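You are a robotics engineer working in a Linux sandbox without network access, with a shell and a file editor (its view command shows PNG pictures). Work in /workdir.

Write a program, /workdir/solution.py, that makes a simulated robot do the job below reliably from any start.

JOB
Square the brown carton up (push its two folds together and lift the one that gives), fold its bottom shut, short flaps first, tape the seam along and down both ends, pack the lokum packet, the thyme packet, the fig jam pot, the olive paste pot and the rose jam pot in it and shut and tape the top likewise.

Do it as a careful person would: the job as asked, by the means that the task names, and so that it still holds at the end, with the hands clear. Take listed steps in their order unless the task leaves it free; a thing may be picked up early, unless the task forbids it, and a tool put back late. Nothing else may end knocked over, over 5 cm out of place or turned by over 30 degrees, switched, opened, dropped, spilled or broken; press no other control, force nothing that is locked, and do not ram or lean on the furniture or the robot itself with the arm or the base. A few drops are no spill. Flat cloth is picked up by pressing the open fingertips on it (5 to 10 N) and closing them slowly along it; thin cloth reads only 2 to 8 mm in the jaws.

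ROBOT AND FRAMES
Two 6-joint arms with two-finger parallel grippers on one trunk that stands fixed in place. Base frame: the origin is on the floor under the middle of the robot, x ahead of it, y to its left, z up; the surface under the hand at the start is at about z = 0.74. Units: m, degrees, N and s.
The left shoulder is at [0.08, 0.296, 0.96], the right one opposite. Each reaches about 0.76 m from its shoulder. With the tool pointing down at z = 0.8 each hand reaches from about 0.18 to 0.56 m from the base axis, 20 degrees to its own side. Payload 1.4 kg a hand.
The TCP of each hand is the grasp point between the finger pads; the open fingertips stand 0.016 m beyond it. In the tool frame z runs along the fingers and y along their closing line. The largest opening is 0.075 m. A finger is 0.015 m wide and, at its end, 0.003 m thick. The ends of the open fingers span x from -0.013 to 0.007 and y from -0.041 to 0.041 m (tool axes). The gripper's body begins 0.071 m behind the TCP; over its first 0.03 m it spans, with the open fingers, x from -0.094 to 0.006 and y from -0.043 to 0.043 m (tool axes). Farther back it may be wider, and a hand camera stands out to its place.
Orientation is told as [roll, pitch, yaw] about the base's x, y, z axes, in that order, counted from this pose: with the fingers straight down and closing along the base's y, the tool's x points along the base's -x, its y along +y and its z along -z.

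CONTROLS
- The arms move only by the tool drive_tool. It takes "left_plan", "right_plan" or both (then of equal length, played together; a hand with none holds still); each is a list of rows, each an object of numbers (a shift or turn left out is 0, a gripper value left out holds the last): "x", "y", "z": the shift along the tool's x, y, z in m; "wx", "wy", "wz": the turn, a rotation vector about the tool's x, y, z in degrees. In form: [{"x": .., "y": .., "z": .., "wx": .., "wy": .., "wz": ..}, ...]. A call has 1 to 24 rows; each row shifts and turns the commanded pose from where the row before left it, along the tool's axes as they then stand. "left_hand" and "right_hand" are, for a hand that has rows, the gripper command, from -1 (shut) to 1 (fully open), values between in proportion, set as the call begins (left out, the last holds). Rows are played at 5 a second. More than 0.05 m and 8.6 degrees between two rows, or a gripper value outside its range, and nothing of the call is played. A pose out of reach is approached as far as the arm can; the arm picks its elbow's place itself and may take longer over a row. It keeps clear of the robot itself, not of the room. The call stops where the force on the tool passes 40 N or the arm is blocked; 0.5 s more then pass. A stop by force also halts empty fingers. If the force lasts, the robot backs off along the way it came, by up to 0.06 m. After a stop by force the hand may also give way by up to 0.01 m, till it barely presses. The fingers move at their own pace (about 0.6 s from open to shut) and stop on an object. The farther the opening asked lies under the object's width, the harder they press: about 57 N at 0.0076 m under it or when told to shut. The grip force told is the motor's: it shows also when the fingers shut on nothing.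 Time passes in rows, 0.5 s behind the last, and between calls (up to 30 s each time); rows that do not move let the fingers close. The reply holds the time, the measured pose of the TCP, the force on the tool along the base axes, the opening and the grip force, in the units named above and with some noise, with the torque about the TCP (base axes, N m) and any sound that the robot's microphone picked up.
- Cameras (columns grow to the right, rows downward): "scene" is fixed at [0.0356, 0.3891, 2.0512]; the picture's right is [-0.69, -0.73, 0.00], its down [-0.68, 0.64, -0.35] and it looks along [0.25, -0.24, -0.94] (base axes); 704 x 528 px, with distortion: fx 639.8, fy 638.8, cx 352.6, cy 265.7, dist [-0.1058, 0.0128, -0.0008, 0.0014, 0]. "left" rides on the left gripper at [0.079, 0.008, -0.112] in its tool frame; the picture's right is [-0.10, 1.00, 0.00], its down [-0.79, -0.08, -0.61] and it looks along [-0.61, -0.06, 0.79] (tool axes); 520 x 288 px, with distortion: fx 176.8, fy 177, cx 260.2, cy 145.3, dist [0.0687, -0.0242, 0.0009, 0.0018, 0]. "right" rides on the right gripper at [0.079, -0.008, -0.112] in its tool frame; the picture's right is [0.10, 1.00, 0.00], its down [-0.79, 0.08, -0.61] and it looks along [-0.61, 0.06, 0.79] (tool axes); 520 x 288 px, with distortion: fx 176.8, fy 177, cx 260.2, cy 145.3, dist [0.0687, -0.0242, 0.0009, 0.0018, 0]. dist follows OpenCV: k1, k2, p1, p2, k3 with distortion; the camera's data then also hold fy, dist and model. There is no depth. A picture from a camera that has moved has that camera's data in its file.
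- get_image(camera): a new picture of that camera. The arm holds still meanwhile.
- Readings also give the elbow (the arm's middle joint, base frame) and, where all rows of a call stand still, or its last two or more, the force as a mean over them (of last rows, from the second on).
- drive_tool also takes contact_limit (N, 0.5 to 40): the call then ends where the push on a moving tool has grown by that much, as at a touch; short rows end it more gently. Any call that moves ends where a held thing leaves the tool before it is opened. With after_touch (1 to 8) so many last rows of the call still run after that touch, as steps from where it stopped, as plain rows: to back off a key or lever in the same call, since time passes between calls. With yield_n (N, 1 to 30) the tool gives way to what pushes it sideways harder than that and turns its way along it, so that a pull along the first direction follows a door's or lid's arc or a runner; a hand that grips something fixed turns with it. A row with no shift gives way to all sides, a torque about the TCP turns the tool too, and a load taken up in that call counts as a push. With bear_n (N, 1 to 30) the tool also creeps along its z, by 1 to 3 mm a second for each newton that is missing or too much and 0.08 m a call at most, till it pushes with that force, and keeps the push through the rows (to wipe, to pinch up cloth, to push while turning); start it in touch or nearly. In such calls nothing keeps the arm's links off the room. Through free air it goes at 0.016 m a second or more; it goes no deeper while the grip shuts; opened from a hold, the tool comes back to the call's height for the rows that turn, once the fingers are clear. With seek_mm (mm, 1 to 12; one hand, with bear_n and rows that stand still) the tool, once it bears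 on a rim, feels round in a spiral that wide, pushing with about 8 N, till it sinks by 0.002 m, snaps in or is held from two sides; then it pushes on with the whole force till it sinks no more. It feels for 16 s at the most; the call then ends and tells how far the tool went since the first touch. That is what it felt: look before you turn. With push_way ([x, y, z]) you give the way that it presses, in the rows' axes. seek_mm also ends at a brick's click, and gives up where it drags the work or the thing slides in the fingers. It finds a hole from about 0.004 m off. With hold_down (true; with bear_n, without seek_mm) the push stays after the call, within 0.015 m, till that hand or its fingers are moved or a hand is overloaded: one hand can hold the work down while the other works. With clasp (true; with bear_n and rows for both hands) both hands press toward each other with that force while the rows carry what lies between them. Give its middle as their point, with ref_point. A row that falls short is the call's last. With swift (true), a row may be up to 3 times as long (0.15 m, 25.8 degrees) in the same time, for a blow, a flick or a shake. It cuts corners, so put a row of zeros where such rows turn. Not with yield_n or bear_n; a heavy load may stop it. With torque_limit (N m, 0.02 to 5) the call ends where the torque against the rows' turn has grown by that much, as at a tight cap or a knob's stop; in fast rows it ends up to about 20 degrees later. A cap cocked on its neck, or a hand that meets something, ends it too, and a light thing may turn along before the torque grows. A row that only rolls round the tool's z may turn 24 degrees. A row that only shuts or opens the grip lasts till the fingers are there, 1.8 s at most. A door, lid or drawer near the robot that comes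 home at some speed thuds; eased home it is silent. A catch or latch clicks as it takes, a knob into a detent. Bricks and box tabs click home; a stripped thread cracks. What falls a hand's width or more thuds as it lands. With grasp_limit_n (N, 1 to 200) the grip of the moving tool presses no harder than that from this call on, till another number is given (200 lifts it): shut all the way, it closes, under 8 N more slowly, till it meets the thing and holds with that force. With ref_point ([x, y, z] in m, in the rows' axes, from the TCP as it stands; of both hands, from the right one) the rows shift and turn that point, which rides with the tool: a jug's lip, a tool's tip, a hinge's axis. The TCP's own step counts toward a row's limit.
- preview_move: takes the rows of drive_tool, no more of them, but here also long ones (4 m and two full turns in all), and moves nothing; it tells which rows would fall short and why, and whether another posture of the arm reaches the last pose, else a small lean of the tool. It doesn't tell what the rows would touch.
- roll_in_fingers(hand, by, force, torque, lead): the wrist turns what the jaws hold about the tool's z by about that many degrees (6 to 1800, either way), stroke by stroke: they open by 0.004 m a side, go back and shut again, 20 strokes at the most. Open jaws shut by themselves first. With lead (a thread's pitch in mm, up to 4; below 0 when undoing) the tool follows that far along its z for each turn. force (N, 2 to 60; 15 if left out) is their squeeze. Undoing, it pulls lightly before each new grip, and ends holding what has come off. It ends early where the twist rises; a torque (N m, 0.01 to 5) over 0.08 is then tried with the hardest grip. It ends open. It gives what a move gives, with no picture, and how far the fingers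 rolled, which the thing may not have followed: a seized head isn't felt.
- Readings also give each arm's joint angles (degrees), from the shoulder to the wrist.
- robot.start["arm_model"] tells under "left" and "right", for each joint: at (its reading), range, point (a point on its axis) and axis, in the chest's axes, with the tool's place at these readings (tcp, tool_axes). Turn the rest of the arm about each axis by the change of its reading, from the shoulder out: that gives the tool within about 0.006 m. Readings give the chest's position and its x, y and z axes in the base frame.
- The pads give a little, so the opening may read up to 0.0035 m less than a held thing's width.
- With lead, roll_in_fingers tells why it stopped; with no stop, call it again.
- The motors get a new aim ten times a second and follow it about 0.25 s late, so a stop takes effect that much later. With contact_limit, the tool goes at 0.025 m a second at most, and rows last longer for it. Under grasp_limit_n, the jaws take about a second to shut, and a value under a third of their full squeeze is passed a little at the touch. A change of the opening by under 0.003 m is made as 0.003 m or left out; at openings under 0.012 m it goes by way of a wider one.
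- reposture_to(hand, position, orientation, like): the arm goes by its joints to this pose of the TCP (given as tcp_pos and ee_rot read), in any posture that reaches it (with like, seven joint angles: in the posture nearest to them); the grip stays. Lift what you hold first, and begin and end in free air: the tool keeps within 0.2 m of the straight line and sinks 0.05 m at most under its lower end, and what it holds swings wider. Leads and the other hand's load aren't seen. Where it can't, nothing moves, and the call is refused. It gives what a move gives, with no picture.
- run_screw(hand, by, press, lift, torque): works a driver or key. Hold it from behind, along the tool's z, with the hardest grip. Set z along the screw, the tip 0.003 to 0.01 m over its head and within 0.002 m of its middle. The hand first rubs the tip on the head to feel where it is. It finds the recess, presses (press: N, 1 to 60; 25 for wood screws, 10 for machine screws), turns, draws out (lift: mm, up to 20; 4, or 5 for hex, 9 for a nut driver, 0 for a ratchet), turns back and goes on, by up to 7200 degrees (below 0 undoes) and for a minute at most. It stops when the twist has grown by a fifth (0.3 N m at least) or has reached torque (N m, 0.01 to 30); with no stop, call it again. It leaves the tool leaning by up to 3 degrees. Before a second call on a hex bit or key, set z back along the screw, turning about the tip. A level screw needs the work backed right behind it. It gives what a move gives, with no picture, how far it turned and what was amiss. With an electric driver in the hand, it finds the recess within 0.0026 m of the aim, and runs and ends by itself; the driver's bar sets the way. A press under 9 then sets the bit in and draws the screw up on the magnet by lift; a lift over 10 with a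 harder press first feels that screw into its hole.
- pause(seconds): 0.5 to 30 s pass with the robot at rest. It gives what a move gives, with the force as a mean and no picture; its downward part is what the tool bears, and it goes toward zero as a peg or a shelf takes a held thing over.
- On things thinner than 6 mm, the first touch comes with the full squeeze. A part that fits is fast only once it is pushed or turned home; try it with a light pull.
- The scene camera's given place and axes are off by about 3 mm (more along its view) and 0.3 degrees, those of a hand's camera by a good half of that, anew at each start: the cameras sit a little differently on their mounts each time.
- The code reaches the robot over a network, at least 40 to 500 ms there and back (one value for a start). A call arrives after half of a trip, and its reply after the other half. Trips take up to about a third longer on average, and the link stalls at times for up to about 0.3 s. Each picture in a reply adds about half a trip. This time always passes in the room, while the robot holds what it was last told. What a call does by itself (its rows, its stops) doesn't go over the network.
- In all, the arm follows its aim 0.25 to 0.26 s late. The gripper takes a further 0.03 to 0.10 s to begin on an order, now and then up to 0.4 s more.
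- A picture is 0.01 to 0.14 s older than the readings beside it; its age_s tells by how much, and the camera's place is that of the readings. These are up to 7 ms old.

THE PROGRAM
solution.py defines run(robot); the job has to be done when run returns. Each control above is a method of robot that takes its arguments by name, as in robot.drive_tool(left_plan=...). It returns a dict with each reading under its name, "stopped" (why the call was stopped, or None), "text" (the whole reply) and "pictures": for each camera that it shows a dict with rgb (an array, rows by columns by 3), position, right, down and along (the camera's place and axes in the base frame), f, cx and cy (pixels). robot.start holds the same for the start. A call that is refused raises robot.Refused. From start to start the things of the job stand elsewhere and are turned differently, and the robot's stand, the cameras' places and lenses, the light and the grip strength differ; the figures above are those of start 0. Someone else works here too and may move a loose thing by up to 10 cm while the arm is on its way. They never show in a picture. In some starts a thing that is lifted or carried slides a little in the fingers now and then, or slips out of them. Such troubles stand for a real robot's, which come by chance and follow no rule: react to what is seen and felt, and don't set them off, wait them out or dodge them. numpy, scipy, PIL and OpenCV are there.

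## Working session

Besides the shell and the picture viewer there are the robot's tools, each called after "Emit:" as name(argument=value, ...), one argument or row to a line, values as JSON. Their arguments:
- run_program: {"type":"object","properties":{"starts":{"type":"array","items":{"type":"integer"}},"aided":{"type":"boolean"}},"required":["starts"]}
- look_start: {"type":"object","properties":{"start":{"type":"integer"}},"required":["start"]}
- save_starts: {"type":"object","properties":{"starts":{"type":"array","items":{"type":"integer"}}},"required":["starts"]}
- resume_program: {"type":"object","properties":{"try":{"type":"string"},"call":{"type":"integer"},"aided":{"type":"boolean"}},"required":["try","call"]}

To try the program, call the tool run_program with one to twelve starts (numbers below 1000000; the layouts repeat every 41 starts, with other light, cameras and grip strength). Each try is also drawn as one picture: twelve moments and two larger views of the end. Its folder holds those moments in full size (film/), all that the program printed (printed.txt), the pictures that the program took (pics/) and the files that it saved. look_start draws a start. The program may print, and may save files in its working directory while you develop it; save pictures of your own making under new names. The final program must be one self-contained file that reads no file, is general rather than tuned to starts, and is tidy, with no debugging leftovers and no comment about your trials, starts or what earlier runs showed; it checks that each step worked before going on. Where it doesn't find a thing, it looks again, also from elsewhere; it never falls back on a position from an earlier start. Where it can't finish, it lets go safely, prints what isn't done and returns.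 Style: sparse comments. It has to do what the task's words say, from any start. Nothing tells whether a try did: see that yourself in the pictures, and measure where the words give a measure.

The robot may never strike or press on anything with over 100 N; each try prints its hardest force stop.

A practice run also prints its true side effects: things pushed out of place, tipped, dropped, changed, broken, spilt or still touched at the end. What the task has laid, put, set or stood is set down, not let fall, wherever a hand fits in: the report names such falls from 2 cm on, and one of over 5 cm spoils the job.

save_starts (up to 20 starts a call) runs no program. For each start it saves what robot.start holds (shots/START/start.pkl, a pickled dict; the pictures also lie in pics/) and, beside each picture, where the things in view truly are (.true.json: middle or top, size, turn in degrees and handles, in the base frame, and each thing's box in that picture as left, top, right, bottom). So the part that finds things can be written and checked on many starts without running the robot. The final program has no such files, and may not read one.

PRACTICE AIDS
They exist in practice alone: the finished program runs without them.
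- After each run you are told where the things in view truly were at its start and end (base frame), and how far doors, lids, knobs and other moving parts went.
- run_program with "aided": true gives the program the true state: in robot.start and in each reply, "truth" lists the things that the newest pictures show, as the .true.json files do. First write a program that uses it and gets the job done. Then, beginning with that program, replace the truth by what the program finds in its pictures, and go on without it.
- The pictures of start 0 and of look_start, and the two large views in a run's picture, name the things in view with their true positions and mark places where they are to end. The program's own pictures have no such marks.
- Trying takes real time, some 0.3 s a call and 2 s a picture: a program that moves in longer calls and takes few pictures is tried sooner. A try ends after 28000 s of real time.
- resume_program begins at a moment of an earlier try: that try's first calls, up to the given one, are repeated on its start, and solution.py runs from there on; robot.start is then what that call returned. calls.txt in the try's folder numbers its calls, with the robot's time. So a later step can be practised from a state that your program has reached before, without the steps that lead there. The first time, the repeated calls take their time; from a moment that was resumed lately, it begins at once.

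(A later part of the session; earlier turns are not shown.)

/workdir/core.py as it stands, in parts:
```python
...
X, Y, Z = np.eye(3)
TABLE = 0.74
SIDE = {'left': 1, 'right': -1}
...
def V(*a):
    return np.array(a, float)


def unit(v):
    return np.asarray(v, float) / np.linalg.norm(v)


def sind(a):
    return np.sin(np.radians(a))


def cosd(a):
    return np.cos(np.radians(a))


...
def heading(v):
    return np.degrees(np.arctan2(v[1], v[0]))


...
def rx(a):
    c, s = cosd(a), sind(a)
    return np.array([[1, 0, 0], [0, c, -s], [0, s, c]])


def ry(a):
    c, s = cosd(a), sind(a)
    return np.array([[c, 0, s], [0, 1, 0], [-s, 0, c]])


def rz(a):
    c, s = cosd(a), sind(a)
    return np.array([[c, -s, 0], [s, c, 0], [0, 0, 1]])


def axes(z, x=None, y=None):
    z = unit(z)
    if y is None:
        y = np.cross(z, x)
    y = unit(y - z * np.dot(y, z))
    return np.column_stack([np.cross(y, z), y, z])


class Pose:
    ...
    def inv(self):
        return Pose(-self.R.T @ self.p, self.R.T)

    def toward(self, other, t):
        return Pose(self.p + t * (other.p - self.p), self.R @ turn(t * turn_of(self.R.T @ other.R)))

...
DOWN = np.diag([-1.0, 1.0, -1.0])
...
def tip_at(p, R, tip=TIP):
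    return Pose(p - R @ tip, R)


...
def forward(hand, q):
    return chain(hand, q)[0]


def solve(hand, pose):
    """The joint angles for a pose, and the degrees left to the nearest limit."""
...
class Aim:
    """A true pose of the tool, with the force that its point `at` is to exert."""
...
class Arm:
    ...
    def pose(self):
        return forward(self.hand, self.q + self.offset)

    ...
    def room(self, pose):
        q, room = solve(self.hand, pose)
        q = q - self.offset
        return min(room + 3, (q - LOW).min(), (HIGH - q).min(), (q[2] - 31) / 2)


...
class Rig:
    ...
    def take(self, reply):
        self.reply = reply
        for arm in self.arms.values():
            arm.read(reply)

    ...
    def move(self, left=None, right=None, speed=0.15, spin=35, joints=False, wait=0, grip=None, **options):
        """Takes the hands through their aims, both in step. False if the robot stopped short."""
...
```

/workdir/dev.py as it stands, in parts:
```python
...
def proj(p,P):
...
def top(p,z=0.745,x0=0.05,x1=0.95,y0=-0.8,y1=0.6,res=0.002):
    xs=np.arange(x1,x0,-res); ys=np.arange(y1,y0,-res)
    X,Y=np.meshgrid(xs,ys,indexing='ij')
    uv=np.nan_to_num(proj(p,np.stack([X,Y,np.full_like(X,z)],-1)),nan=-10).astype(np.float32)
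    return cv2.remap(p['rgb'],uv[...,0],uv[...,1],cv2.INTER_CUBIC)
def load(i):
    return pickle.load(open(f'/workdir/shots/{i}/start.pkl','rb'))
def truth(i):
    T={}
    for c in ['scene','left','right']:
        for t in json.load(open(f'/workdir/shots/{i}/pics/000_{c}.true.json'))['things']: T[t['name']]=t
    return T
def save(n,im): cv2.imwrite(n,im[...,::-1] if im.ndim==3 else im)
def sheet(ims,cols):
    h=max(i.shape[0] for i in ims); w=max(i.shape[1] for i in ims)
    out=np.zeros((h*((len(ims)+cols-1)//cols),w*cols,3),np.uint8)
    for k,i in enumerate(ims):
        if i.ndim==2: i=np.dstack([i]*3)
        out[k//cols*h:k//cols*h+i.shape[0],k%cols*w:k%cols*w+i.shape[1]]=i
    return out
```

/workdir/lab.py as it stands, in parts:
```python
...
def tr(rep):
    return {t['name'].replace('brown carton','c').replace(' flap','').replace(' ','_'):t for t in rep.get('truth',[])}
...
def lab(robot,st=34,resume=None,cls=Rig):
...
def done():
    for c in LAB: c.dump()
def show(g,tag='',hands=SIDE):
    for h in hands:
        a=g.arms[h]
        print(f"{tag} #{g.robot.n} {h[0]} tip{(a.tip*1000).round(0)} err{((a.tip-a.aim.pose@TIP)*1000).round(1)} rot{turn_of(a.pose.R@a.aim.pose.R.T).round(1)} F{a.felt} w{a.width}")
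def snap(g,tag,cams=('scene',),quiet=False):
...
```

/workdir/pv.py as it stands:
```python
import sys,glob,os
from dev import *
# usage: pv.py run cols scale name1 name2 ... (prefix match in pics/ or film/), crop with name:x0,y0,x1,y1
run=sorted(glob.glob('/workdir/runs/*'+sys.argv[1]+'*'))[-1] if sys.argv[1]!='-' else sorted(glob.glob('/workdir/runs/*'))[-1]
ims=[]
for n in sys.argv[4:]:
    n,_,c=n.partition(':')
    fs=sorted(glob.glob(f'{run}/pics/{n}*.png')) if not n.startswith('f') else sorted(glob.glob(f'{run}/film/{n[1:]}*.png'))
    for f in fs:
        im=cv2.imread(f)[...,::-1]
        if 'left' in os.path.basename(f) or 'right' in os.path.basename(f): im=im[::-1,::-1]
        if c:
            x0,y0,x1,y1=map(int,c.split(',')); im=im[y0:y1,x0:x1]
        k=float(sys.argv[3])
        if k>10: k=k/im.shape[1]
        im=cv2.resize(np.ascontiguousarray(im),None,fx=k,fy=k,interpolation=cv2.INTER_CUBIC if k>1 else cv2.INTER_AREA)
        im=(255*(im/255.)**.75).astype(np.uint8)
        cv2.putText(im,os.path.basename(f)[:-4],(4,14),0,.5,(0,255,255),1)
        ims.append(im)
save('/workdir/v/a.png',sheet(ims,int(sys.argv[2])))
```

```bash
cd /workdir
cat > solution.py <<'E'
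import sys
sys.path.insert(0,'/workdir')
from lab import *
def frame(T):
    R=rz(T['c']['yaw']); return Pose(V(*T['c']['centre'][:2],TABLE)-.1*R[:,0],R)
def run(robot):
    g=lab(robot,resume=('015',46)); T=snap(g,'a'); F=frame(T); u,v=F.R[:,0],F.R[:,1]
    def fold(a): return V(.2+.14*cosd(a),0,.0035+.14*sind(a))
    RR=g.right.aim.pose.R; at=V(0,0,.010)
    def P(a,f):
        d=unit(-Z-.2*u); return Aim(tip_at(F@fold(a),RR,at),f*d,at)
    def sh(t): print(t,'R',(F.inv()@g.right.pose.p*1000).round(1),g.right.felt)
    g.move(right=[P(118,4),P(122,5)],speed=.04); sh(122); snap(g,'b')
    g.move(left=Aim(g.left.pose+(-.06*u+.0*Z)),speed=.08); g.move(left=g.left.aim.pose+(-.12*u+.1*Z)); snap(g,'c')
    for a in (135,150,165):
        g.move(right=P(a,5),speed=.05,wait=1); sh(a); snap(g,f'd{a}')
    g.move(right=[P(a,1) for a in (150,135,120,105,90,75,60,45)]+[P(40,0).pose+.03*u],speed=.1); snap(g,'e',['scene','right'])
    g.take(g.robot.pause(seconds=30)); snap(g,'f')
    done()
E
```

```text
(no output)
```

Emit:
resume_program(
  try="015_start34",
  call=46,
  aided=true,
)

```text
start 34: the program ran to its end; ended at 142 s after 17 calls; force stops 0; side effects: none; picture: runs/016_start34/film.png
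truly, at the start (base frame, m): brown carton middle [0.444, -0.048, 0.742], turned -100.0 degrees; lokum packet middle [0.545, 0.395, 0.759], turned -77.0 degrees; brown carton inside top [0.4, -0.04, 0.813], turned -100.0 degrees; thyme packet middle [0.571, 0.278, 0.761], turned -77.0 degrees; fig jam pot middle [0.614, 0.441, 0.765], turned -77.0 degrees; olive paste pot middle [0.632, 0.363, 0.765], turned -77.0 degrees; rose jam pot middle [0.649, 0.285, 0.765], turned -77.0 degrees; brown carton left bottom flap middle [0.368, -0.004, 0.748], turned to 0.0 degrees (shut 90.0, open 0.0); brown carton front bottom flap middle [0.359, -0.033, 0.742], turned to 0.0 degrees (shut 90.0, open 0.0); brown carton back bottom flap middle [0.334, -0.171, 0.751], turned to 0.0 degrees (shut 90.0, open 0.0); brown carton left wall middle [0.449, -0.019, 0.748], turned to 2.0 degrees (shut 90.0, open 0.0); brown carton back wall middle [0.419, -0.186, 0.751], turned to 178.0 degrees (shut 90.0, open 0.0); brown carton left top flap middle [0.53, -0.033, 0.748], turned to 0.0 degrees (shut 90.0, open 0.0); brown carton front top flap middle [0.529, -0.063, 0.742], turned to 0.0 degrees (shut 90.0, open 0.0); brown carton back top flap middle [0.504, -0.201, 0.751], turned to 0.0 degrees (shut 90.0, open 0.0)
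truly, at the end (base frame, m): brown carton middle [0.493, -0.021, 0.742], turned -101.0 degrees; lokum packet middle [0.545, 0.395, 0.759], turned -77.0 degrees; brown carton inside top [0.449, -0.012, 0.813], turned -101.0 degrees; fig jam pot middle [0.614, 0.441, 0.765], turned -77.0 degrees; olive paste pot middle [0.632, 0.363, 0.765], turned -77.0 degrees; rose jam pot middle [0.649, 0.285, 0.765], turned -77.0 degrees; cream gift tray middle [0.598, 0.34, 0.746], turned -77.0 degrees; brown carton left wall middle [0.512, 0.077, 0.814], turned to 87.9 degrees (shut 90.0, open 0.0); brown carton left bottom flap middle [0.431, 0.093, 0.814], turned to 0.2 degrees (shut 90.0, open 0.0); brown carton right wall middle [0.473, -0.123, 0.814], turned to 87.9 degrees (shut 90.0, open 0.0); brown carton right bottom flap middle [0.392, -0.107, 0.813], turned to 0.6 degrees (shut 90.0, open 0.0); brown carton left top flap middle [0.593, 0.06, 0.814], turned to 1.2 degrees (shut 90.0, open 0.0); brown carton right top flap middle [0.554, -0.139, 0.813], turned to -0.0 degrees (shut 90.0, open 0.0); red tape gun middle [0.514, -0.446, 0.769], turned 7.0 degrees; brown carton front bottom flap middle [0.408, -0.004, 0.743], turned to 1.2 degrees (shut 90.0, open 0.0); brown carton back wall middle [0.492, -0.025, 0.885], turned to 92.1 degrees (shut 90.0, open 0.0)
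truly, parts that move: brown carton left bottom flap turns from 90 (shut) to 0 (open) degrees: 0 at the start, 0 to 0.2 on the way, 0.2 at the end; brown carton front bottom flap turns from 90 (shut) to 0 (open) degrees: 0 at the start, -0.9 to 1.3 on the way, 1.2 at the end; brown carton back bottom flap turns from 90 (shut) to 0 (open) degrees: 0 at the start, -1.4 to 0 on the way, -1.2 at the end; brown carton left wall turns from 90 (shut) to 0 (open) degrees: 2 at the start, 2 to 135 on the way, 87.9 at the end; brown carton back wall turns from 90 (shut) to 0 (open) degrees: 178 at the start, 45 to 178 on the way, 92.1 at the end; brown carton left top flap turns from 90 (shut) to 0 (open) degrees: 0 at the start, 0 to 3.1 on the way, 1.2 at the end; brown carton front top flap turns from 90 (shut) to 0 (open) degrees: 0 at the start, 0 to 0.5 on the way, 0.5 at the end; brown carton back top flap turns from 90 (shut) to 0 (open) degrees: 0 at the start, 0 to 0 on the way, 0 at the end
a #47 bb=-1 bw=66 fb=1 lb=0 lt=0 lw=114 rb=1 rt=-0 rw=114 c[0.466, -0.054, 0.744] y-104 t1
122 R [138.2  -9.2 124.6] [-2.1 -2.8  4.2]
b #49 bb=-1 bw=54 fb=1 lb=0 lt=3 lw=126 rb=1 rt=-0 rw=126 c[0.466, -0.061, 0.748] y-103 t3
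c #52 bb=-1 bt=0 bw=55 fb=1 lb=0 lw=125 rb=1 rt=-0 rw=125 c[0.468, -0.06, 0.742] y-103 t0
135 R [112.3  -3.6 105.1] [-5.9 -3.6  5.1]
d135 #54 bb=-1 bt=0 bw=45 fb=1 lb=0 lw=135 rb=1 rt=-0 rw=135 c[0.473, -0.052, 0.742] y-103 t0
150 R [ 84.3   4.1 102.3] [-6.1 -5.1 13.4]
d150 #56 bb=-1 bt=0 bw=45 fb=1 lb=0 lw=135 rb=1 rt=-0 rw=135 c[0.488, -0.026, 0.742] y-103 t0
165 R [55.3 12.5 99.8] [-6.1 -6.6 20. ]
d165 #58 bb=-1 bw=45 fb=1 lb=0 lt=1 lw=135 rb=1 rt=-0 rw=135 c[0.505, 0.003, 0.742] y-102 t0
e #61 bw=92 fb=1 lb=0 lt=1 lw=88 rb=1 rt=-0 rw=88 c[0.493, -0.021, 0.742] y-101 t0 gun[0.514, -0.446, 0.769] y7 t0
f #63 bw=92 fb=1 lb=0 lt=1 lw=88 rb=1 rt=-0 rw=88 c[0.493, -0.021, 0.742] y-101 t0 gun[0.514, -0.446, 0.769] y7 t0
```

```bash
cd /workdir
ls runs/003_start10/pics runs/004_start10/pics | head -70; ls v | head -50
```

```text
runs/003_start10/pics:
000_left.json
000_left.png
000_right.json
000_right.png
000_scene.json
000_scene.png

runs/004_start10/pics:
000_left.json
000_left.png
000_right.json
000_right.png
000_scene.json
000_scene.png
006_right.json
006_right.png
007_scene.json
007_scene.png
009_right.json
009_right.png
010_scene.json
010_scene.png
012_right.json
012_right.png
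013_scene.json
013_scene.png
015_right.json
015_right.png
016_scene.json
016_scene.png
018_right.json
018_right.png
019_scene.json
019_scene.png
021_right.json
021_right.png
022_scene.json
022_scene.png
a.png
b.png
m0.png
m1.png
m2.png
```

```bash
cd /workdir; cat >> lab.py <<'E'
def frame(T):
    R=rz(T['c']['yaw']); return Pose(V(*T['c']['centre'][:2],TABLE)-.1*R[:,0],R)
def mount(g,h):
    p=pickle.load(open('/workdir/shots/34/start.pkl','rb')); c=p['pictures'][h]
    said=Pose(p[h+'_tcp_pos'],Rotation.from_euler('xyz',p[h+'_ee_rot'],degrees=True).as_matrix()@DOWN)
    return said.inv()@Pose(c['position'],np.column_stack([c['right'],c['down'],c['along']]))
def look(g,h,target,frm,dist,floor=.765):
    M=mount(g,h); best=None; al=-unit(frm)
    for r in range(0,360,10):
        R0=axes(al,x=np.cross(al,V(.3,.5,.1)))@rz(r)
        P=Pose(V(*target)-dist*al,R0)@M.inv()
        lowest=min((P@V(x,y,z))[2] for x,y,z in [(0,0,.016),(-.094,.045,-.07),(-.094,-.045,-.07),(.1,0,-.11),(-.08,0,-.2)])
        s=min(g.arms[h].room(P),30)+min(0,lowest-floor)*3000-.05*abs(solve(h,P)[0][5])
        if best is None or s>best[0]: best=(s,P)
    return best
def truepic(r,h):
    c=dict(r['pictures'][h])
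    if h=='scene': return c
    said=forward(h,r['q'][h]); cam=Pose(c['position'],np.column_stack([c['right'],c['down'],c['along']]))
    t=forward(h,r['q'][h]+r['offset'][h])@said.inv()@cam
    c.update(position=t.p,right=t.R[:,0],down=t.R[:,1],along=t.R[:,2]); return c
E
cat > solution.py <<'E'
import sys
sys.path.insert(0,'/workdir')
from lab import *
def run(robot):
    g=lab(robot,resume=('016',63))
    g.move(right=g.right.aim.pose+V(0,-.05,.1),grip=dict(right=1))
    G=Pose((.514,-.446,.769),rz(7))
    for k,(t,f,d) in enumerate([((0,0,0),(0,0,1),.2),((.07,0,0),(0,0,1),.15),((-.06,0,0),(-.2,0,1),.17),((.08,-.02,0),(0,-1,.8),.16),((.08,0,0),(0,1,1),.17),((0,0,0),(-.3,-1,.6),.2),((.08,0,0),(.6,-.5,1),.16)]):
        s,P=look(g,'right',G@t,G.R@f,d,.81)
        print(k,s)
        if s>0:
            g.move(right=g.right.aim.pose+V(0,0,max(0,.88-g.right.aim.pose.p[2])))
            g.move(right=[P+V(0,0,.04)],joints=True); g.move(right=P,wait=2); snap(g,f'g{k}',['right'],True)
    print(tr(g.robot.get_image(camera='scene')).get('red_tape_gun'))
    done()
E
```

```text
(no output)
```

Emit:
resume_program(
  try="016_start34",
  call=63,
  aided=true,
)

```text
start 34: the program ran to its end; ended at 150 s after 6 calls; force stops 0; side effects: none; picture: runs/017_start34/film.png
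truly, at the start (base frame, m): brown carton middle [0.444, -0.048, 0.742], turned -100.0 degrees; lokum packet middle [0.545, 0.395, 0.759], turned -77.0 degrees; brown carton inside top [0.4, -0.04, 0.813], turned -100.0 degrees; thyme packet middle [0.571, 0.278, 0.761], turned -77.0 degrees; fig jam pot middle [0.614, 0.441, 0.765], turned -77.0 degrees; olive paste pot middle [0.632, 0.363, 0.765], turned -77.0 degrees; rose jam pot middle [0.649, 0.285, 0.765], turned -77.0 degrees; brown carton left bottom flap middle [0.368, -0.004, 0.748], turned to 0.0 degrees (shut 90.0, open 0.0); brown carton front bottom flap middle [0.359, -0.033, 0.742], turned to 0.0 degrees (shut 90.0, open 0.0); brown carton back bottom flap middle [0.334, -0.171, 0.751], turned to 0.0 degrees (shut 90.0, open 0.0); brown carton left wall middle [0.449, -0.019, 0.748], turned to 2.0 degrees (shut 90.0, open 0.0); brown carton back wall middle [0.419, -0.186, 0.751], turned to 178.0 degrees (shut 90.0, open 0.0); brown carton left top flap middle [0.53, -0.033, 0.748], turned to 0.0 degrees (shut 90.0, open 0.0); brown carton front top flap middle [0.529, -0.063, 0.742], turned to 0.0 degrees (shut 90.0, open 0.0); brown carton back top flap middle [0.504, -0.201, 0.751], turned to 0.0 degrees (shut 90.0, open 0.0)
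truly, at the end (base frame, m): brown carton middle [0.493, -0.021, 0.742], turned -101.0 degrees; lokum packet middle [0.545, 0.395, 0.759], turned -77.0 degrees; fig jam pot middle [0.614, 0.441, 0.765], turned -77.0 degrees; olive paste pot middle [0.632, 0.363, 0.765], turned -77.0 degrees; rose jam pot middle [0.649, 0.285, 0.765], turned -77.0 degrees; red tape gun middle [0.514, -0.446, 0.769], turned 7.0 degrees; cream gift tray middle [0.598, 0.34, 0.746], turned -77.0 degrees; brown carton left wall middle [0.512, 0.077, 0.814], turned to 87.9 degrees (shut 90.0, open 0.0); brown carton left bottom flap middle [0.431, 0.093, 0.814], turned to 0.2 degrees (shut 90.0, open 0.0); brown carton left top flap middle [0.593, 0.06, 0.814], turned to 1.2 degrees (shut 90.0, open 0.0); brown carton front bottom flap middle [0.408, -0.004, 0.743], turned to 1.2 degrees (shut 90.0, open 0.0); brown carton back wall middle [0.492, -0.025, 0.885], turned to 92.1 degrees (shut 90.0, open 0.0); brown carton back bottom flap middle [0.407, -0.009, 0.886], turned to -1.2 degrees (shut 90.0, open 0.0); brown carton back top flap middle [0.577, -0.042, 0.885], turned to 0.0 degrees (shut 90.0, open 0.0); brown carton right top flap middle [0.554, -0.139, 0.813], turned to -0.0 degrees (shut 90.0, open 0.0); brown carton right bottom flap middle [0.392, -0.107, 0.813], turned to 0.6 degrees (shut 90.0, open 0.0)
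truly, parts that move: brown carton left bottom flap turns from 90 (shut) to 0 (open) degrees: 0 at the start, 0 to 0.2 on the way, 0.2 at the end; brown carton front bottom flap turns from 90 (shut) to 0 (open) degrees: 0 at the start, 0 to 1.3 on the way, 1.2 at the end; brown carton back bottom flap turns from 90 (shut) to 0 (open) degrees: 0 at the start, -1.2 to 0 on the way, -1.2 at the end; brown carton left wall turns from 90 (shut) to 0 (open) degrees: 2 at the start, 2 to 135 on the way, 87.9 at the end; brown carton back wall turns from 90 (shut) to 0 (open) degrees: 178 at the start, 45 to 178 on the way, 92.1 at the end; brown carton left top flap turns from 90 (shut) to 0 (open) degrees: 0 at the start, 0 to 3.1 on the way, 1.2 at the end; brown carton front top flap turns from 90 (shut) to 0 (open) degrees: 0 at the start, 0 to 0 on the way, 0 at the end; brown carton back top flap turns from 90 (shut) to 0 (open) degrees: 0 at the start, 0 to 0 on the way, 0 at the end
0 19.65642532137082
1 -112.09818137039393
2 -39.704765490702755
3 -152.85493468211635
4 -93.37013656939742
5 -83.10014470133959
6 -141.53078052063105
{'name': 'red tape gun', 'centre': [0.514, -0.446, 0.769], 'size': [0.307, 0.125, 0.058], 'yaw': 7.0, 'tilt': 0, 'foot_top_z': [0.74, 0.798], 'handles': [[0.424, -0.474, 0.769]]}
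```

```bash
cd /workdir; python pv.py - 2 1.5 sg
```

```text
(no output)
```

View /workdir/v/a.png

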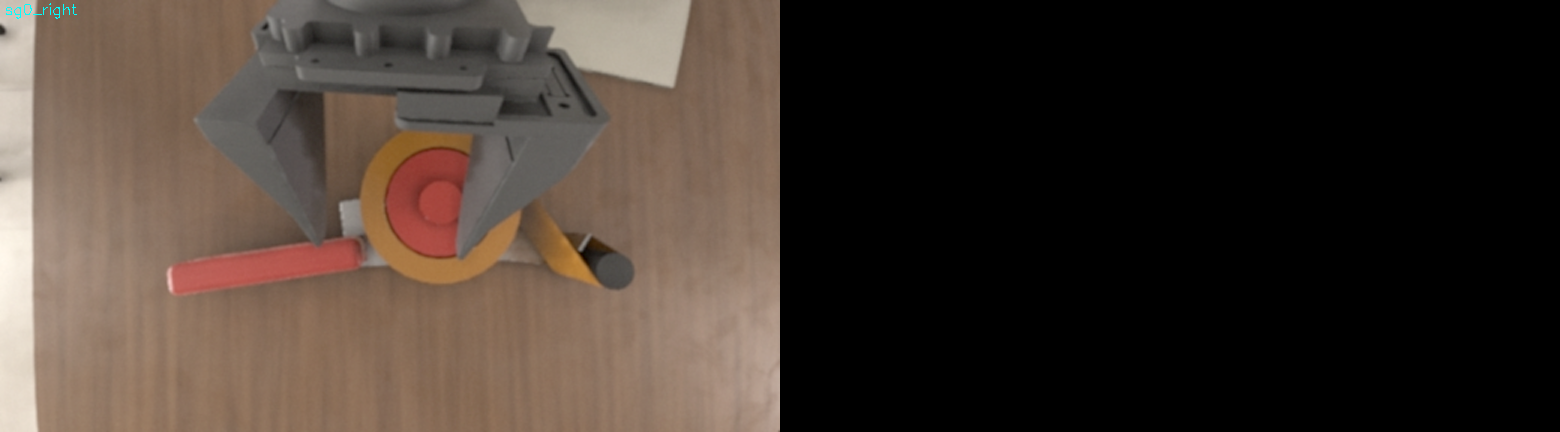

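```bash
cd /workdir; cat > t.py <<'E'
from lab import *
from dev import *
r=pickle.load(open('runs/017_start34/pics/sg0_right.pkl','rb')); c=truepic(r,'right')
G=Pose((.514,-.446,0),rz(7)); ims=[]
for z in (.793,.745):
    a=np.arange(-.18,.18,.0004); b=np.arange(.08,-.08,-.0004)
    A,B=np.meshgrid(a,b); P=G@np.stack([A,B,0*A+z],-1)
    uv=np.nan_to_num(proj(c,P),nan=-9).astype(np.float32); im=cv2.remap(c['rgb'],uv[...,0],uv[...,1],cv2.INTER_CUBIC)
    for k in range(-16,17,2):
        x=int((k/100+.18)/.0004); cv2.line(im,(x,0),(x,10),(0,255,255)); cv2.putText(im,str(k),(x-8,24),0,.4,(0,255,255))
    for k in range(-6,7,2):
        y=int((.08-k/100)/.0004); cv2.line(im,(0,y),(10,y),(0,255,255)); cv2.putText(im,str(k),(12,y+4),0,.4,(0,255,255))
    ims.append(im)
save('v/b.png',sheet(ims,1))
E
python t.py; python pv.py 004 2 1.4 009_right 012_right 015_right 018_right 021_right 006_right
```

```text
(no output)
```

View /workdir/v/b.png

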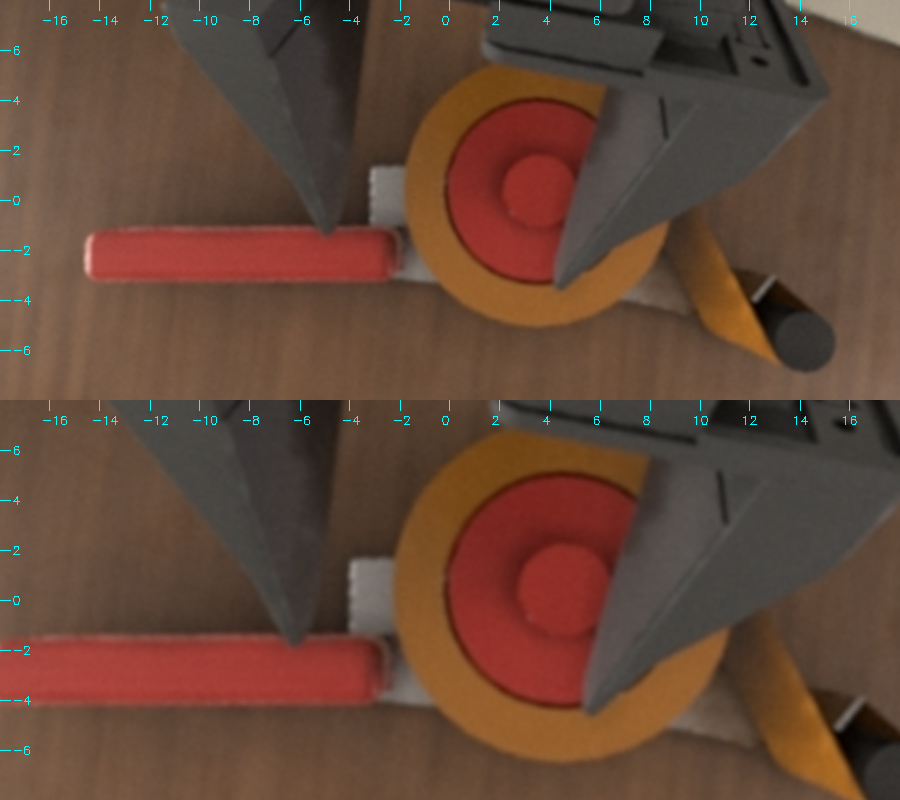

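View /workdir/v/a.png

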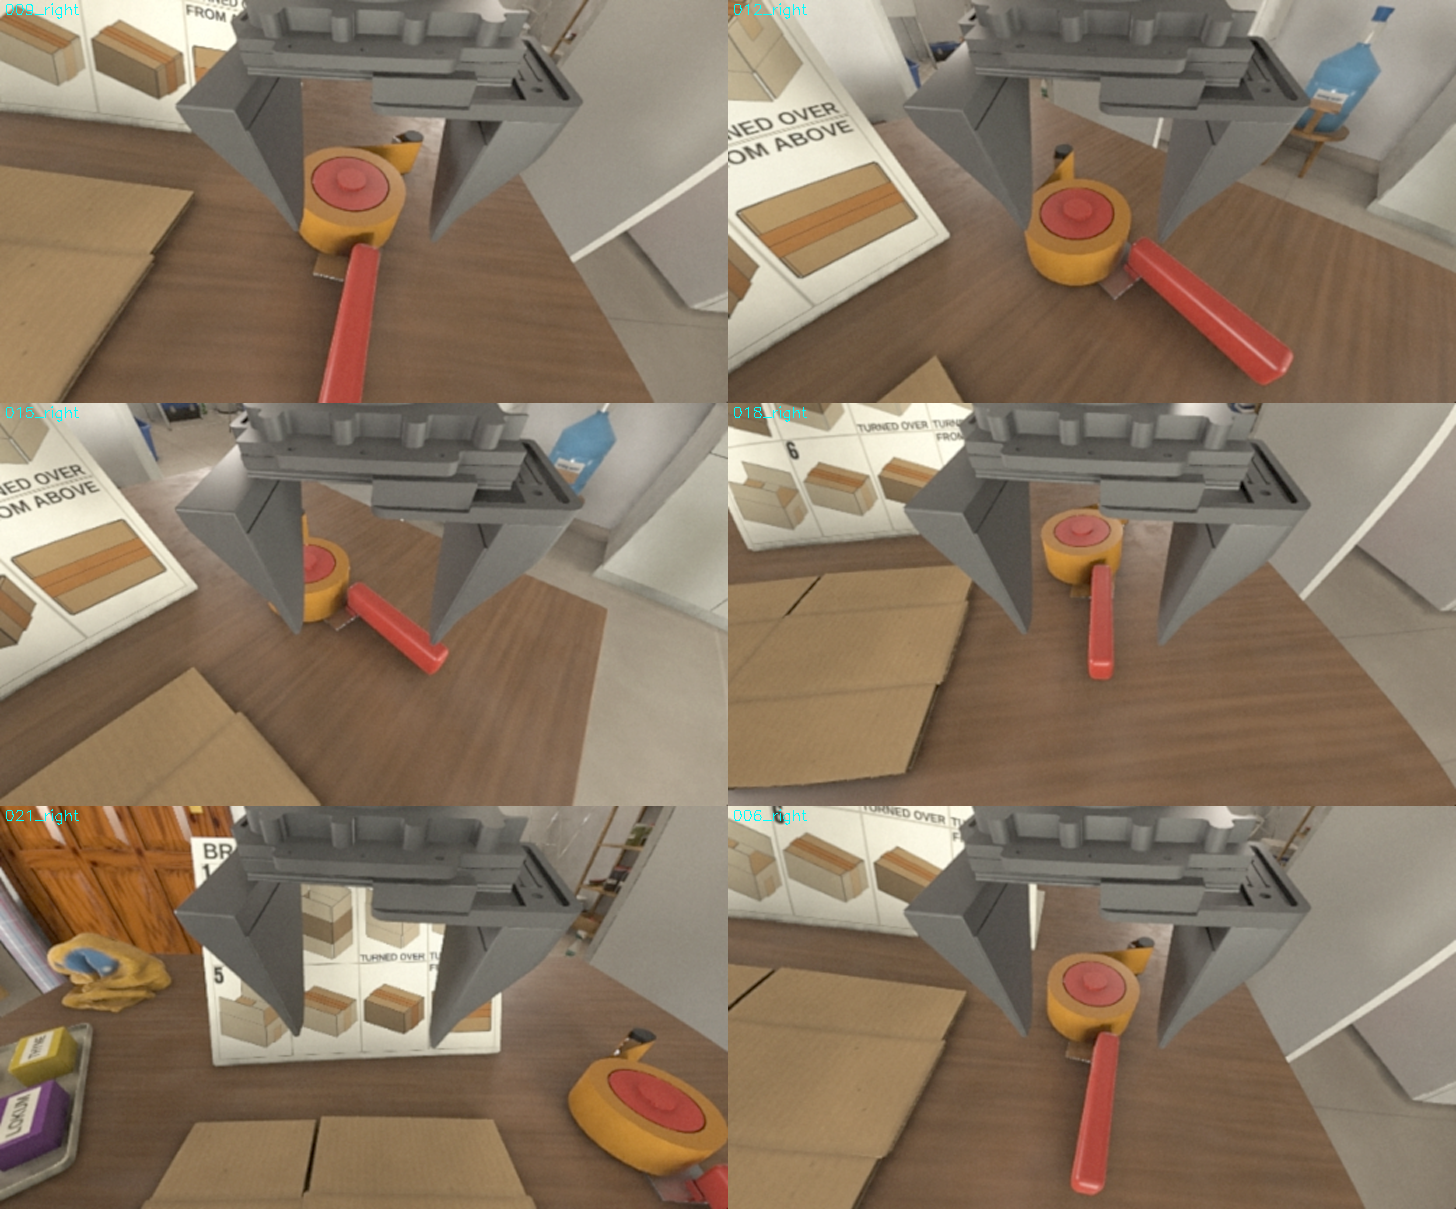

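```bash
cd /workdir
cat > t.py <<'E'
from lab import *
from dev import *
ims=[]
for i in range(40):
    T=truth(i); p=load(i)
    im=top(p['pictures']['scene'],.745,.1,.9,-.75,.55,.005)
    im=(255*(im/255.)**.8).astype(np.uint8)
    def px(x,y): return int((.55-y)/.005),int((.9-x)/.005)
    for x in (.3,.5): cv2.line(im,px(x,.55),px(x,.5),(0,255,0)); cv2.line(im,px(x,-.7),px(x,-.75),(0,255,0))
    cv2.drawMarker(im,px(.4,-.1),(0,255,255),0,8); cv2.drawMarker(im,px(.4,0),(0,255,0),0,4)
    cv2.putText(im,str(i),(2,12),0,.45,(255,255,0)); ims.append(im)
save('v/b.png',sheet(ims,6))
print(sorted({k for i in range(40) for k in truth(i)}))
E
python t.py
```

```text
['brown carton', 'brown carton back bottom flap', 'brown carton back top flap', 'brown carton back wall', 'brown carton front bottom flap', 'brown carton front top flap', 'brown carton inside', 'brown carton left bottom flap', 'brown carton left top flap', 'brown carton left wall', 'brown carton right bottom flap', 'brown carton right top flap', 'brown carton right wall', 'carton leaflet', 'cream gift tray', 'fig jam pot', 'lokum packet', 'olive paste pot', 'rose jam pot', 'thyme packet']
```

View /workdir/v/b.png

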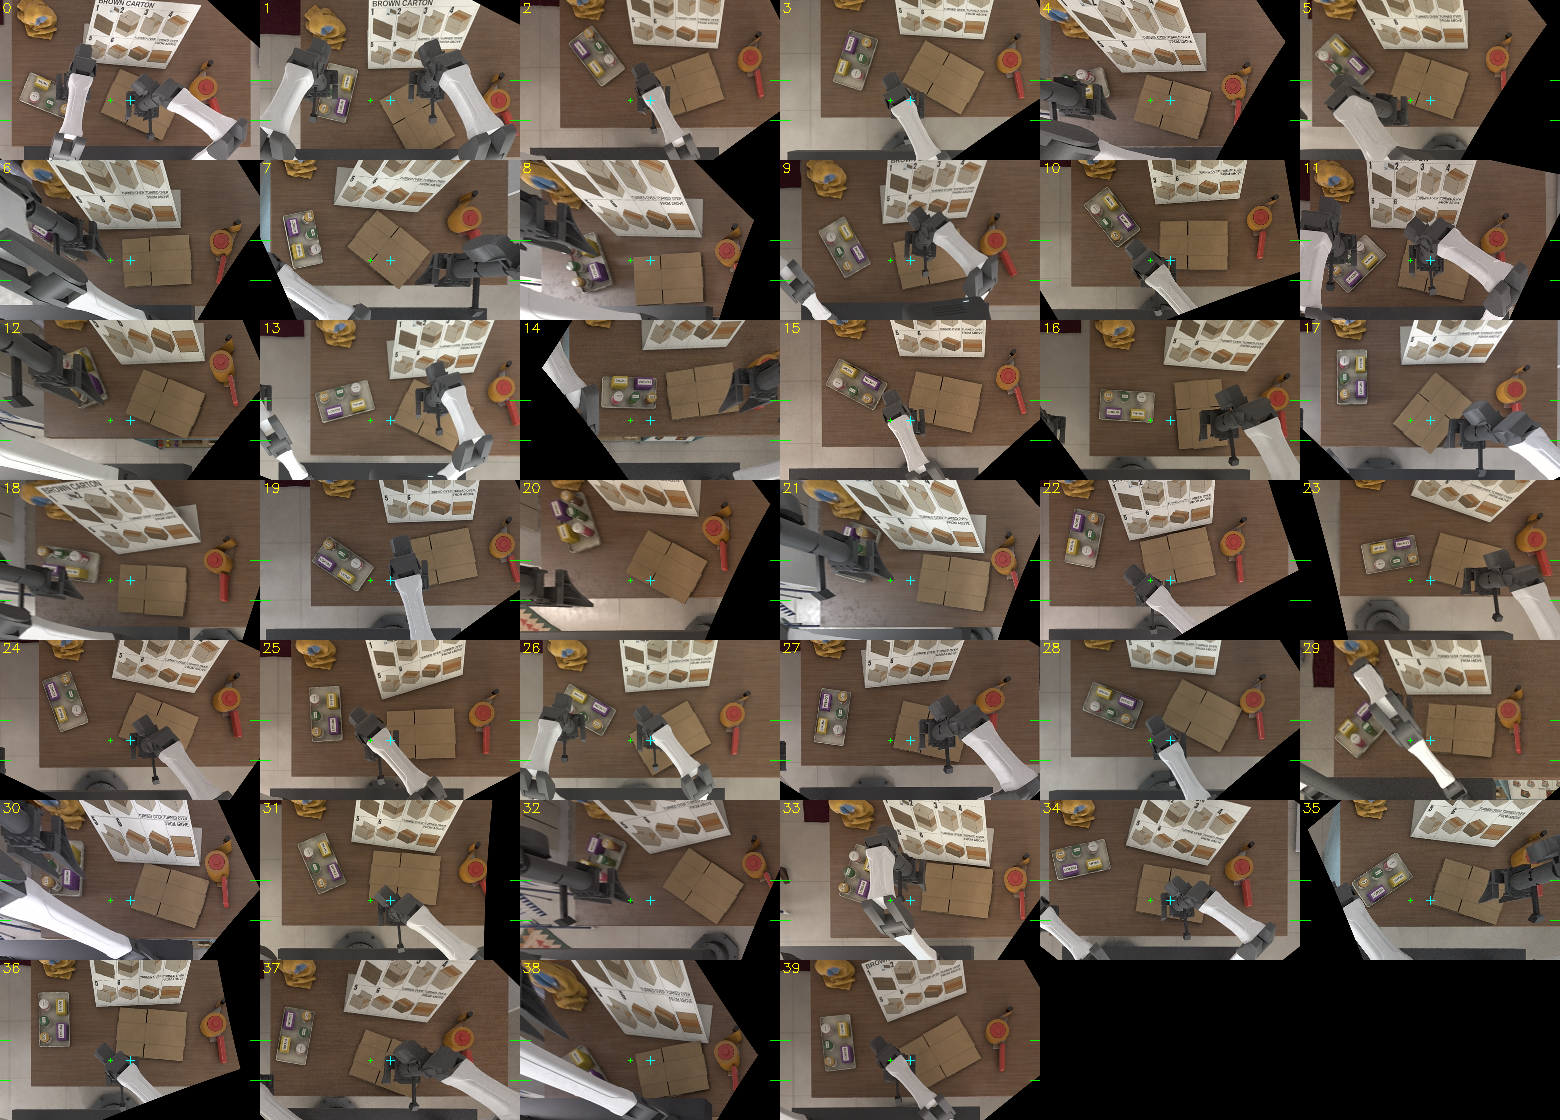

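```bash
cd /workdir
cat > t.py <<'E'
from lab import *
from dev import *
for yc in (-.1,-.15):
 for gam in (35,45,55):
  for p0 in (0,15,30):
   out=[]
   for h in SIDE:
    s=SIDE[h]
    for sx in (1,-1):
        m=[]
        for t in np.linspace(0,90,7):
            R=ry(t+p0)@axes(V(sind(gam),-s*cosd(gam),0),y=sx*Z)
            z=.0735+.049*t/90+.06*sind(2*t)
            q,mm=solve(h,tip_at(V(.42,yc+s*.104,TABLE+z),R)); m.append(mm)
        out.append(f'{h[0]}{sx:+d} {min(m):5.0f}')
   print(yc,gam,p0,*out)
im=np.zeros((400,500,3),np.uint8)
px=lambda p:(int((.5-p[1])/.002),int((.9-p[0])/.002))
for i in range(40):
    T=truth(i)
    for k,c in (('cream gift tray',(255,255,0)),('carton leaflet',(255,255,255))):
        if k in T:
            t=T[k]; P=Pose(t['centre'],rz(t['yaw'])); a,b=np.array(t['size'][:2])/2
            cv2.polylines(im,[np.array([px(P@V(x*a,y*b,0)) for x,y in((1,1),(1,-1),(-1,-1),(-1,1))])],True,c)
            if k[1]=='r' and t['centre'][1]<.2: print(i,t['centre'],t['yaw'])
for x in (.3,.4,.5): cv2.line(im,px((x,.5)),px((x,-.5)),(0,90,0))
for y in (-.2,-.1,0,.1): cv2.line(im,px((.1,y)),px((.9,y)),(0,90,0))
save('v/b.png',im)
E
python t.py
```

```text
-0.1 35 0 l+1   -29 l-1   -21 r+1   -24 r-1   -45
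-0.1 35 15 l+1   -13 l-1    -6 r+1     9 r-1   -15
-0.1 35 30 l+1     9 l-1    -4 r+1     2 r-1    -6
-0.1 45 0 l+1   -29 l-1   -26 r+1   -33 r-1   -52
-0.1 45 15 l+1    -9 l-1    -8 r+1    -3 r-1   -25
-0.1 45 30 l+1    15 l-1    -0 r+1     1 r-1    -6
-0.1 55 0 l+1   -26 l-1   -29 r+1   -41 r-1   -57
-0.1 55 15 l+1    -3 l-1    -8 r+1   -13 r-1   -31
-0.1 55 30 l+1     0 l-1    -0 r+1    -1 r-1    -7
-0.15 35 0 l+1   -21 l-1   -16 r+1   -20 r-1   -42
-0.15 35 15 l+1    -5 l-1   -15 r+1     7 r-1    -0
-0.15 35 30 l+1    14 l-1   -16 r+1    -6 r-1   -14
-0.15 45 0 l+1   -20 l-1   -19 r+1   -28 r-1   -50
-0.15 45 15 l+1    -1 l-1    -9 r+1    10 r-1   -15
-0.15 45 30 l+1     9 l-1    -9 r+1    -6 r-1   -12
-0.15 55 0 l+1   -17 l-1   -21 r+1   -37 r-1   -57
-0.15 55 15 l+1     6 l-1    -7 r+1    -3 r-1   -27
-0.15 55 30 l+1    -8 l-1    -7 r+1    -6 r-1   -12
1 [0.44, 0.165, 0.746] -13.0
8 [0.387, 0.196, 0.746] 19.0
14 [0.53, 0.005, 0.746] 88.0
16 [0.473, 0.112, 0.746] -94.0
19 [0.478, 0.132, 0.746] -124.0
23 [0.531, 0.097, 0.746] 101.0
35 [0.5, 0.147, 0.746] -56.0
```

View /workdir/v/b.png

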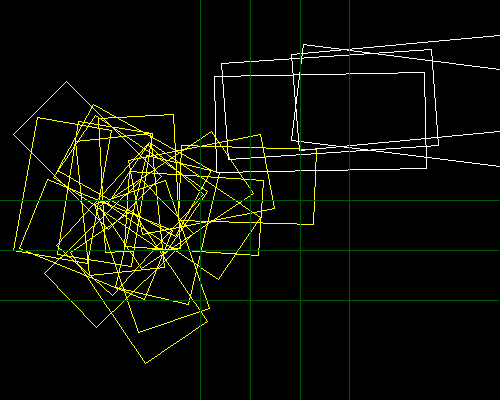

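```bash
cd /workdir; python - <<'E'
import pickle
from lab import *
r=pickle.load(open('runs/016_start34/pics/sf_scene.pkl','rb'))
for t in r['truth']:
    if 'carton' in t['name']: print(t)
r=pickle.load(open('runs/014_start34/pics/se110_scene.pkl','rb'))
for t in r['truth']:
    if 'carton' in t['name']: print(t);break
E
```

```text
{'name': 'brown carton', 'centre': [0.493, -0.021, 0.742], 'size': [0.2, 0.101, 0.004], 'yaw': -101.0, 'tilt': 0, 'foot_top_z': [0.74, 0.743]}
{'name': 'brown carton inside', 'top': [0.449, -0.012, 0.813], 'size': [0.188, 0.128], 'yaw': -101.0}
{'name': 'brown carton left wall', 'centre': [0.512, 0.077, 0.814], 'moves': 'turns', 'axis': [-0.98, 0.19, 0.0], 'pivot': [0.511, 0.073, 0.884], 'now': 87.9, 'shut_open': [90.0, 0.0]}
{'name': 'brown carton left bottom flap', 'centre': [0.431, 0.093, 0.814], 'handles': [[0.404, 0.097, 0.836]], 'moves': 'turns', 'axis': [-0.01, -0.04, 1.0], 'pivot': [0.466, 0.086, 0.814], 'now': 0.2, 'shut_open': [90.0, 0.0]}
{'name': 'brown carton right wall', 'centre': [0.473, -0.123, 0.814], 'moves': 'turns', 'axis': [-0.98, 0.19, 0.0], 'pivot': [0.474, -0.119, 0.743], 'now': 87.9, 'shut_open': [90.0, 0.0]}
{'name': 'brown carton right bottom flap', 'centre': [0.392, -0.107, 0.813], 'handles': [[0.366, -0.1, 0.791]], 'moves': 'turns', 'axis': [0.01, 0.04, -1.0], 'pivot': [0.427, -0.114, 0.813], 'now': 0.6, 'shut_open': [90.0, 0.0]}
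{'name': 'brown carton left top flap', 'centre': [0.593, 0.06, 0.814], 'handles': [[0.619, 0.055, 0.814]], 'moves': 'turns', 'axis': [0.01, 0.04, -1.0], 'pivot': [0.558, 0.068, 0.814], 'now': 1.2, 'shut_open': [90.0, 0.0]}
{'name': 'brown carton right top flap', 'centre': [0.554, -0.139, 0.813], 'handles': [[0.581, -0.144, 0.813]], 'moves': 'turns', 'axis': [-0.01, -0.04, 1.0], 'pivot': [0.519, -0.132, 0.813], 'now': -0.0, 'shut_open': [90.0, 0.0]}
{'name': 'brown carton front bottom flap', 'centre': [0.408, -0.004, 0.743], 'handles': [[0.388, 0.033, 0.743]], 'moves': 'turns', 'axis': [0.19, 0.98, 0.0], 'pivot': [0.443, -0.011, 0.742], 'now': 1.2, 'shut_open': [90.0, 0.0]}
{'name': 'brown carton back wall', 'centre': [0.492, -0.025, 0.885], 'moves': 'turns', 'axis': [-0.98, 0.19, 0.0], 'pivot': [0.473, -0.123, 0.883], 'now': 92.1, 'shut_open': [90.0, 0.0]}
{'name': 'brown carton', 'centre': [0.48, -0.025, 0.801], 'size': [0.2, 0.101, 0.004], 'yaw': -100.0, 'tilt': 36, 'foot_top_z': [0.74, 0.863]}
```

```bash
cd /workdir; cat > carton.py <<'E'
from core import *

# ---------------------------------------------------------------- the carton

LONG, WIDE, HIGH_WALL, CARD, FLAP, SLOT = 0.2, 0.14, 0.102, 0.0035, 0.071, 0.003
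WALLS = ('front', 'right', 'back', 'left')
ENDS = {'bottom': -1, 'top': 1}


class Carton:
    """Its axes: x along the front wall, y from bottom to top, z from the front wall to the back wall."""

    def __init__(self, pose, angle=2.0, flaps=None):
        self.pose, self.angle = pose, angle
        self.flaps = dict(flaps or {(wall, end): 0.0 for wall in WALLS for end in ENDS})

    def plates(self):
        """Each wall and flap as a pose (z inward) and half sizes."""
        slant = V(cosd(self.angle), 0, sind(self.angle))
        corner = -(LONG * X + WIDE * slant) / 2
        out = {}
        for wall, way, length in zip(WALLS, (X, slant, -X, -slant), (LONG, WIDE, LONG, WIDE)):
            R = np.column_stack([way, Y, np.cross(way, Y)])
            middle = Pose(corner + way * length / 2 - R[:, 2] * CARD / 2, R)
            half = HIGH_WALL / 2 - (0.004 if length == WIDE else 0)
            out[wall] = (self.pose @ middle, V(length / 2, half, CARD / 2))
            for end, s in ENDS.items():
                hinge = middle @ Pose((0, s * half, 0), rx(s * self.flaps[wall, end]))
                out[wall, end] = (self.pose @ hinge @ Pose((0, s * FLAP / 2, 0)), V(length / 2 - SLOT, FLAP / 2, CARD / 2))
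            corner = corner + way * length
        return out
E
cat >> lab.py <<'E'
from carton import *
def truecarton(g,T):
    c=g.mem.get('carton') or Carton(Pose(T['c']['centre'],rz(T['c']['yaw'])))
    pts={}
    for k,t in T.items():
        w=k.split('_')
        if k=='c': pts['front']=t['centre']
        elif w[0]=='c' and len(w)==3:
            if w[2]=='wall': pts[w[1]]=t['centre']; c.angle=180-t['now'] if w[1]=='back' else t['now']
            else: pts[w[1],w[2]]=t['centre']; c.flaps[w[1],w[2]]=t['now']
    P=Carton(Pose(),c.angle,c.flaps).plates()
    A=np.array([P[k][0].p for k in pts]); B=np.array(list(pts.values()))
    R=Rotation.align_vectors(B-B.mean(0),A-A.mean(0))[0].as_matrix()
    c.pose=Pose(B.mean(0)-R@A.mean(0),R); c.res=np.abs(c.pose@A-B).max(); g.mem['carton']=c
    return c
def state(g,tag,cams=('scene',)):
    T=snap(g,tag,cams,True); c=truecarton(g,T)
    seen=lambda w,e: '' if f'c_{w}_{e}' in T else '?'
    print(tag,f'#{g.robot.n}',(c.pose.p*1000).round(0),'long',c.pose.R[:,0].round(2),'top',c.pose.R[:,1].round(2),f'th{c.angle:.0f}',*[e[0].upper()+':'+' '.join(f"{w[0]}{c.flaps[w,e]:.0f}{seen(w,e)}" for w in WALLS) for e in ENDS],f'res{c.res*1000:.0f}' if c.res>.003 else '')
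    return c
def rooms(g,h,way):
    return round(min(g.arms[h].room(a.pose if isinstance(a,Aim) else a) for a in way))
E
cat > job.py <<'E'
from lab import *
def tumble(g,W,z0,z1,target,half=(.122,.0735)):
    """W: frame on the table under the centre. Turns the top away from the robot."""
    def hand(h,B,out,f):
        s=SIDE[h]; R=ry(18)@axes(V(sind(38),-s*cosd(38),0),y=Z); at=V(-.010 if s>0 else .005,0,.016)
        return Aim(B@tip_at(V(0,s*(.1035+out),0),R,at),-s*f*B.R[:,1],at)
    B0=W+z0*Z; B1=Pose(target.p+z1*Z,target.R@ry(90))
    def mid(t):
        B=B0.toward(B1,t); B.p[2]=TABLE+half[0]*sind(90*t)+half[1]*cosd(90*t)+.02; return B
    way=[mid(t) for t in np.linspace(0,1,7)]+[B1+.005*Z]
    print('rooms',[rooms(g,h,[hand(h,B,0,0) for B in [B0]+way]) for h in SIDE])
    both=lambda f:{h:f(h) for h in SIDE}
    g.move(**both(lambda h:hand(h,B0+.08*Z,.06,0)),joints=True,grip=dict(left=1,right=1))
    g.move(**both(lambda h:hand(h,B0,.02,0)))
    g.move(**both(lambda h:[hand(h,B0,0,0),hand(h,B0,0,4)]),speed=.04,wait=1); show(g); state(g,'t0')
    g.move(**both(lambda h:[hand(h,B,0,4) for B in way]),speed=.08,spin=25); show(g); state(g,'t1')
    g.move(**both(lambda h:[hand(h,B1,0,4),hand(h,B1,0,0),hand(h,B1,.03,0)]),speed=.04)
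    return state(g,'t2')
def ground(c):
    a=c.pose.R[:,0]; a=a*np.sign(a[1])
    return Pose(V(*c.pose.p[:2],TABLE),rz(heading(a)-90))
def short_aim(W,h,rim,a,f,r=.052,out=0):
    s=SIDE[h]; lean=50-25*a/135
    n=V(0,s*cosd(a),sind(a)); d=V(0,-s*sind(a),cosd(a))
    R=axes(V(0,-s*sind(lean),-cosd(lean)),x=V(0,s,0))
    return Aim(W@tip_at(V(0,s*.1018,rim-.004)+r*d+(.004+out)*n,R),-f*(W.R@n))
E
cat > solution.py <<'E'
import sys
sys.path.insert(0,'/workdir')
from job import *
def run(robot):
    g=lab(robot,resume=('016',63)); c=state(g,'a')
    g.move(right=g.right.aim.pose+V(0,-.03,.08))
    c=tumble(g,ground(c),.0735,.122,Pose((.42,-.13,TABLE)))
    W=ground(c); rim=.173
    both=lambda f:{h:f(h) for h in SIDE}
    print([rooms(g,h,[short_aim(W,h,rim,a,0) for a in range(0,136,15)]) for h in SIDE])
    g.move(**both(lambda h:g.arms[h].aim.pose+V(0,SIDE[h]*.04,.04)),grip=dict(left=-1,right=-1))
    g.move(**both(lambda h:short_aim(W,h,rim,0,0,out=.06)),joints=True)
    g.move(**both(lambda h:short_aim(W,h,rim,0,0,out=.01))); state(g,'b')
    for a in (45,90,135):
        g.move(**both(lambda h:[short_aim(W,h,rim,b,3) for b in range(a-30,a+1,15)]),speed=.05,wait=1); show(g); state(g,f'c{a}',['scene','left'])
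    done()
E
```

```text
(no output)
```

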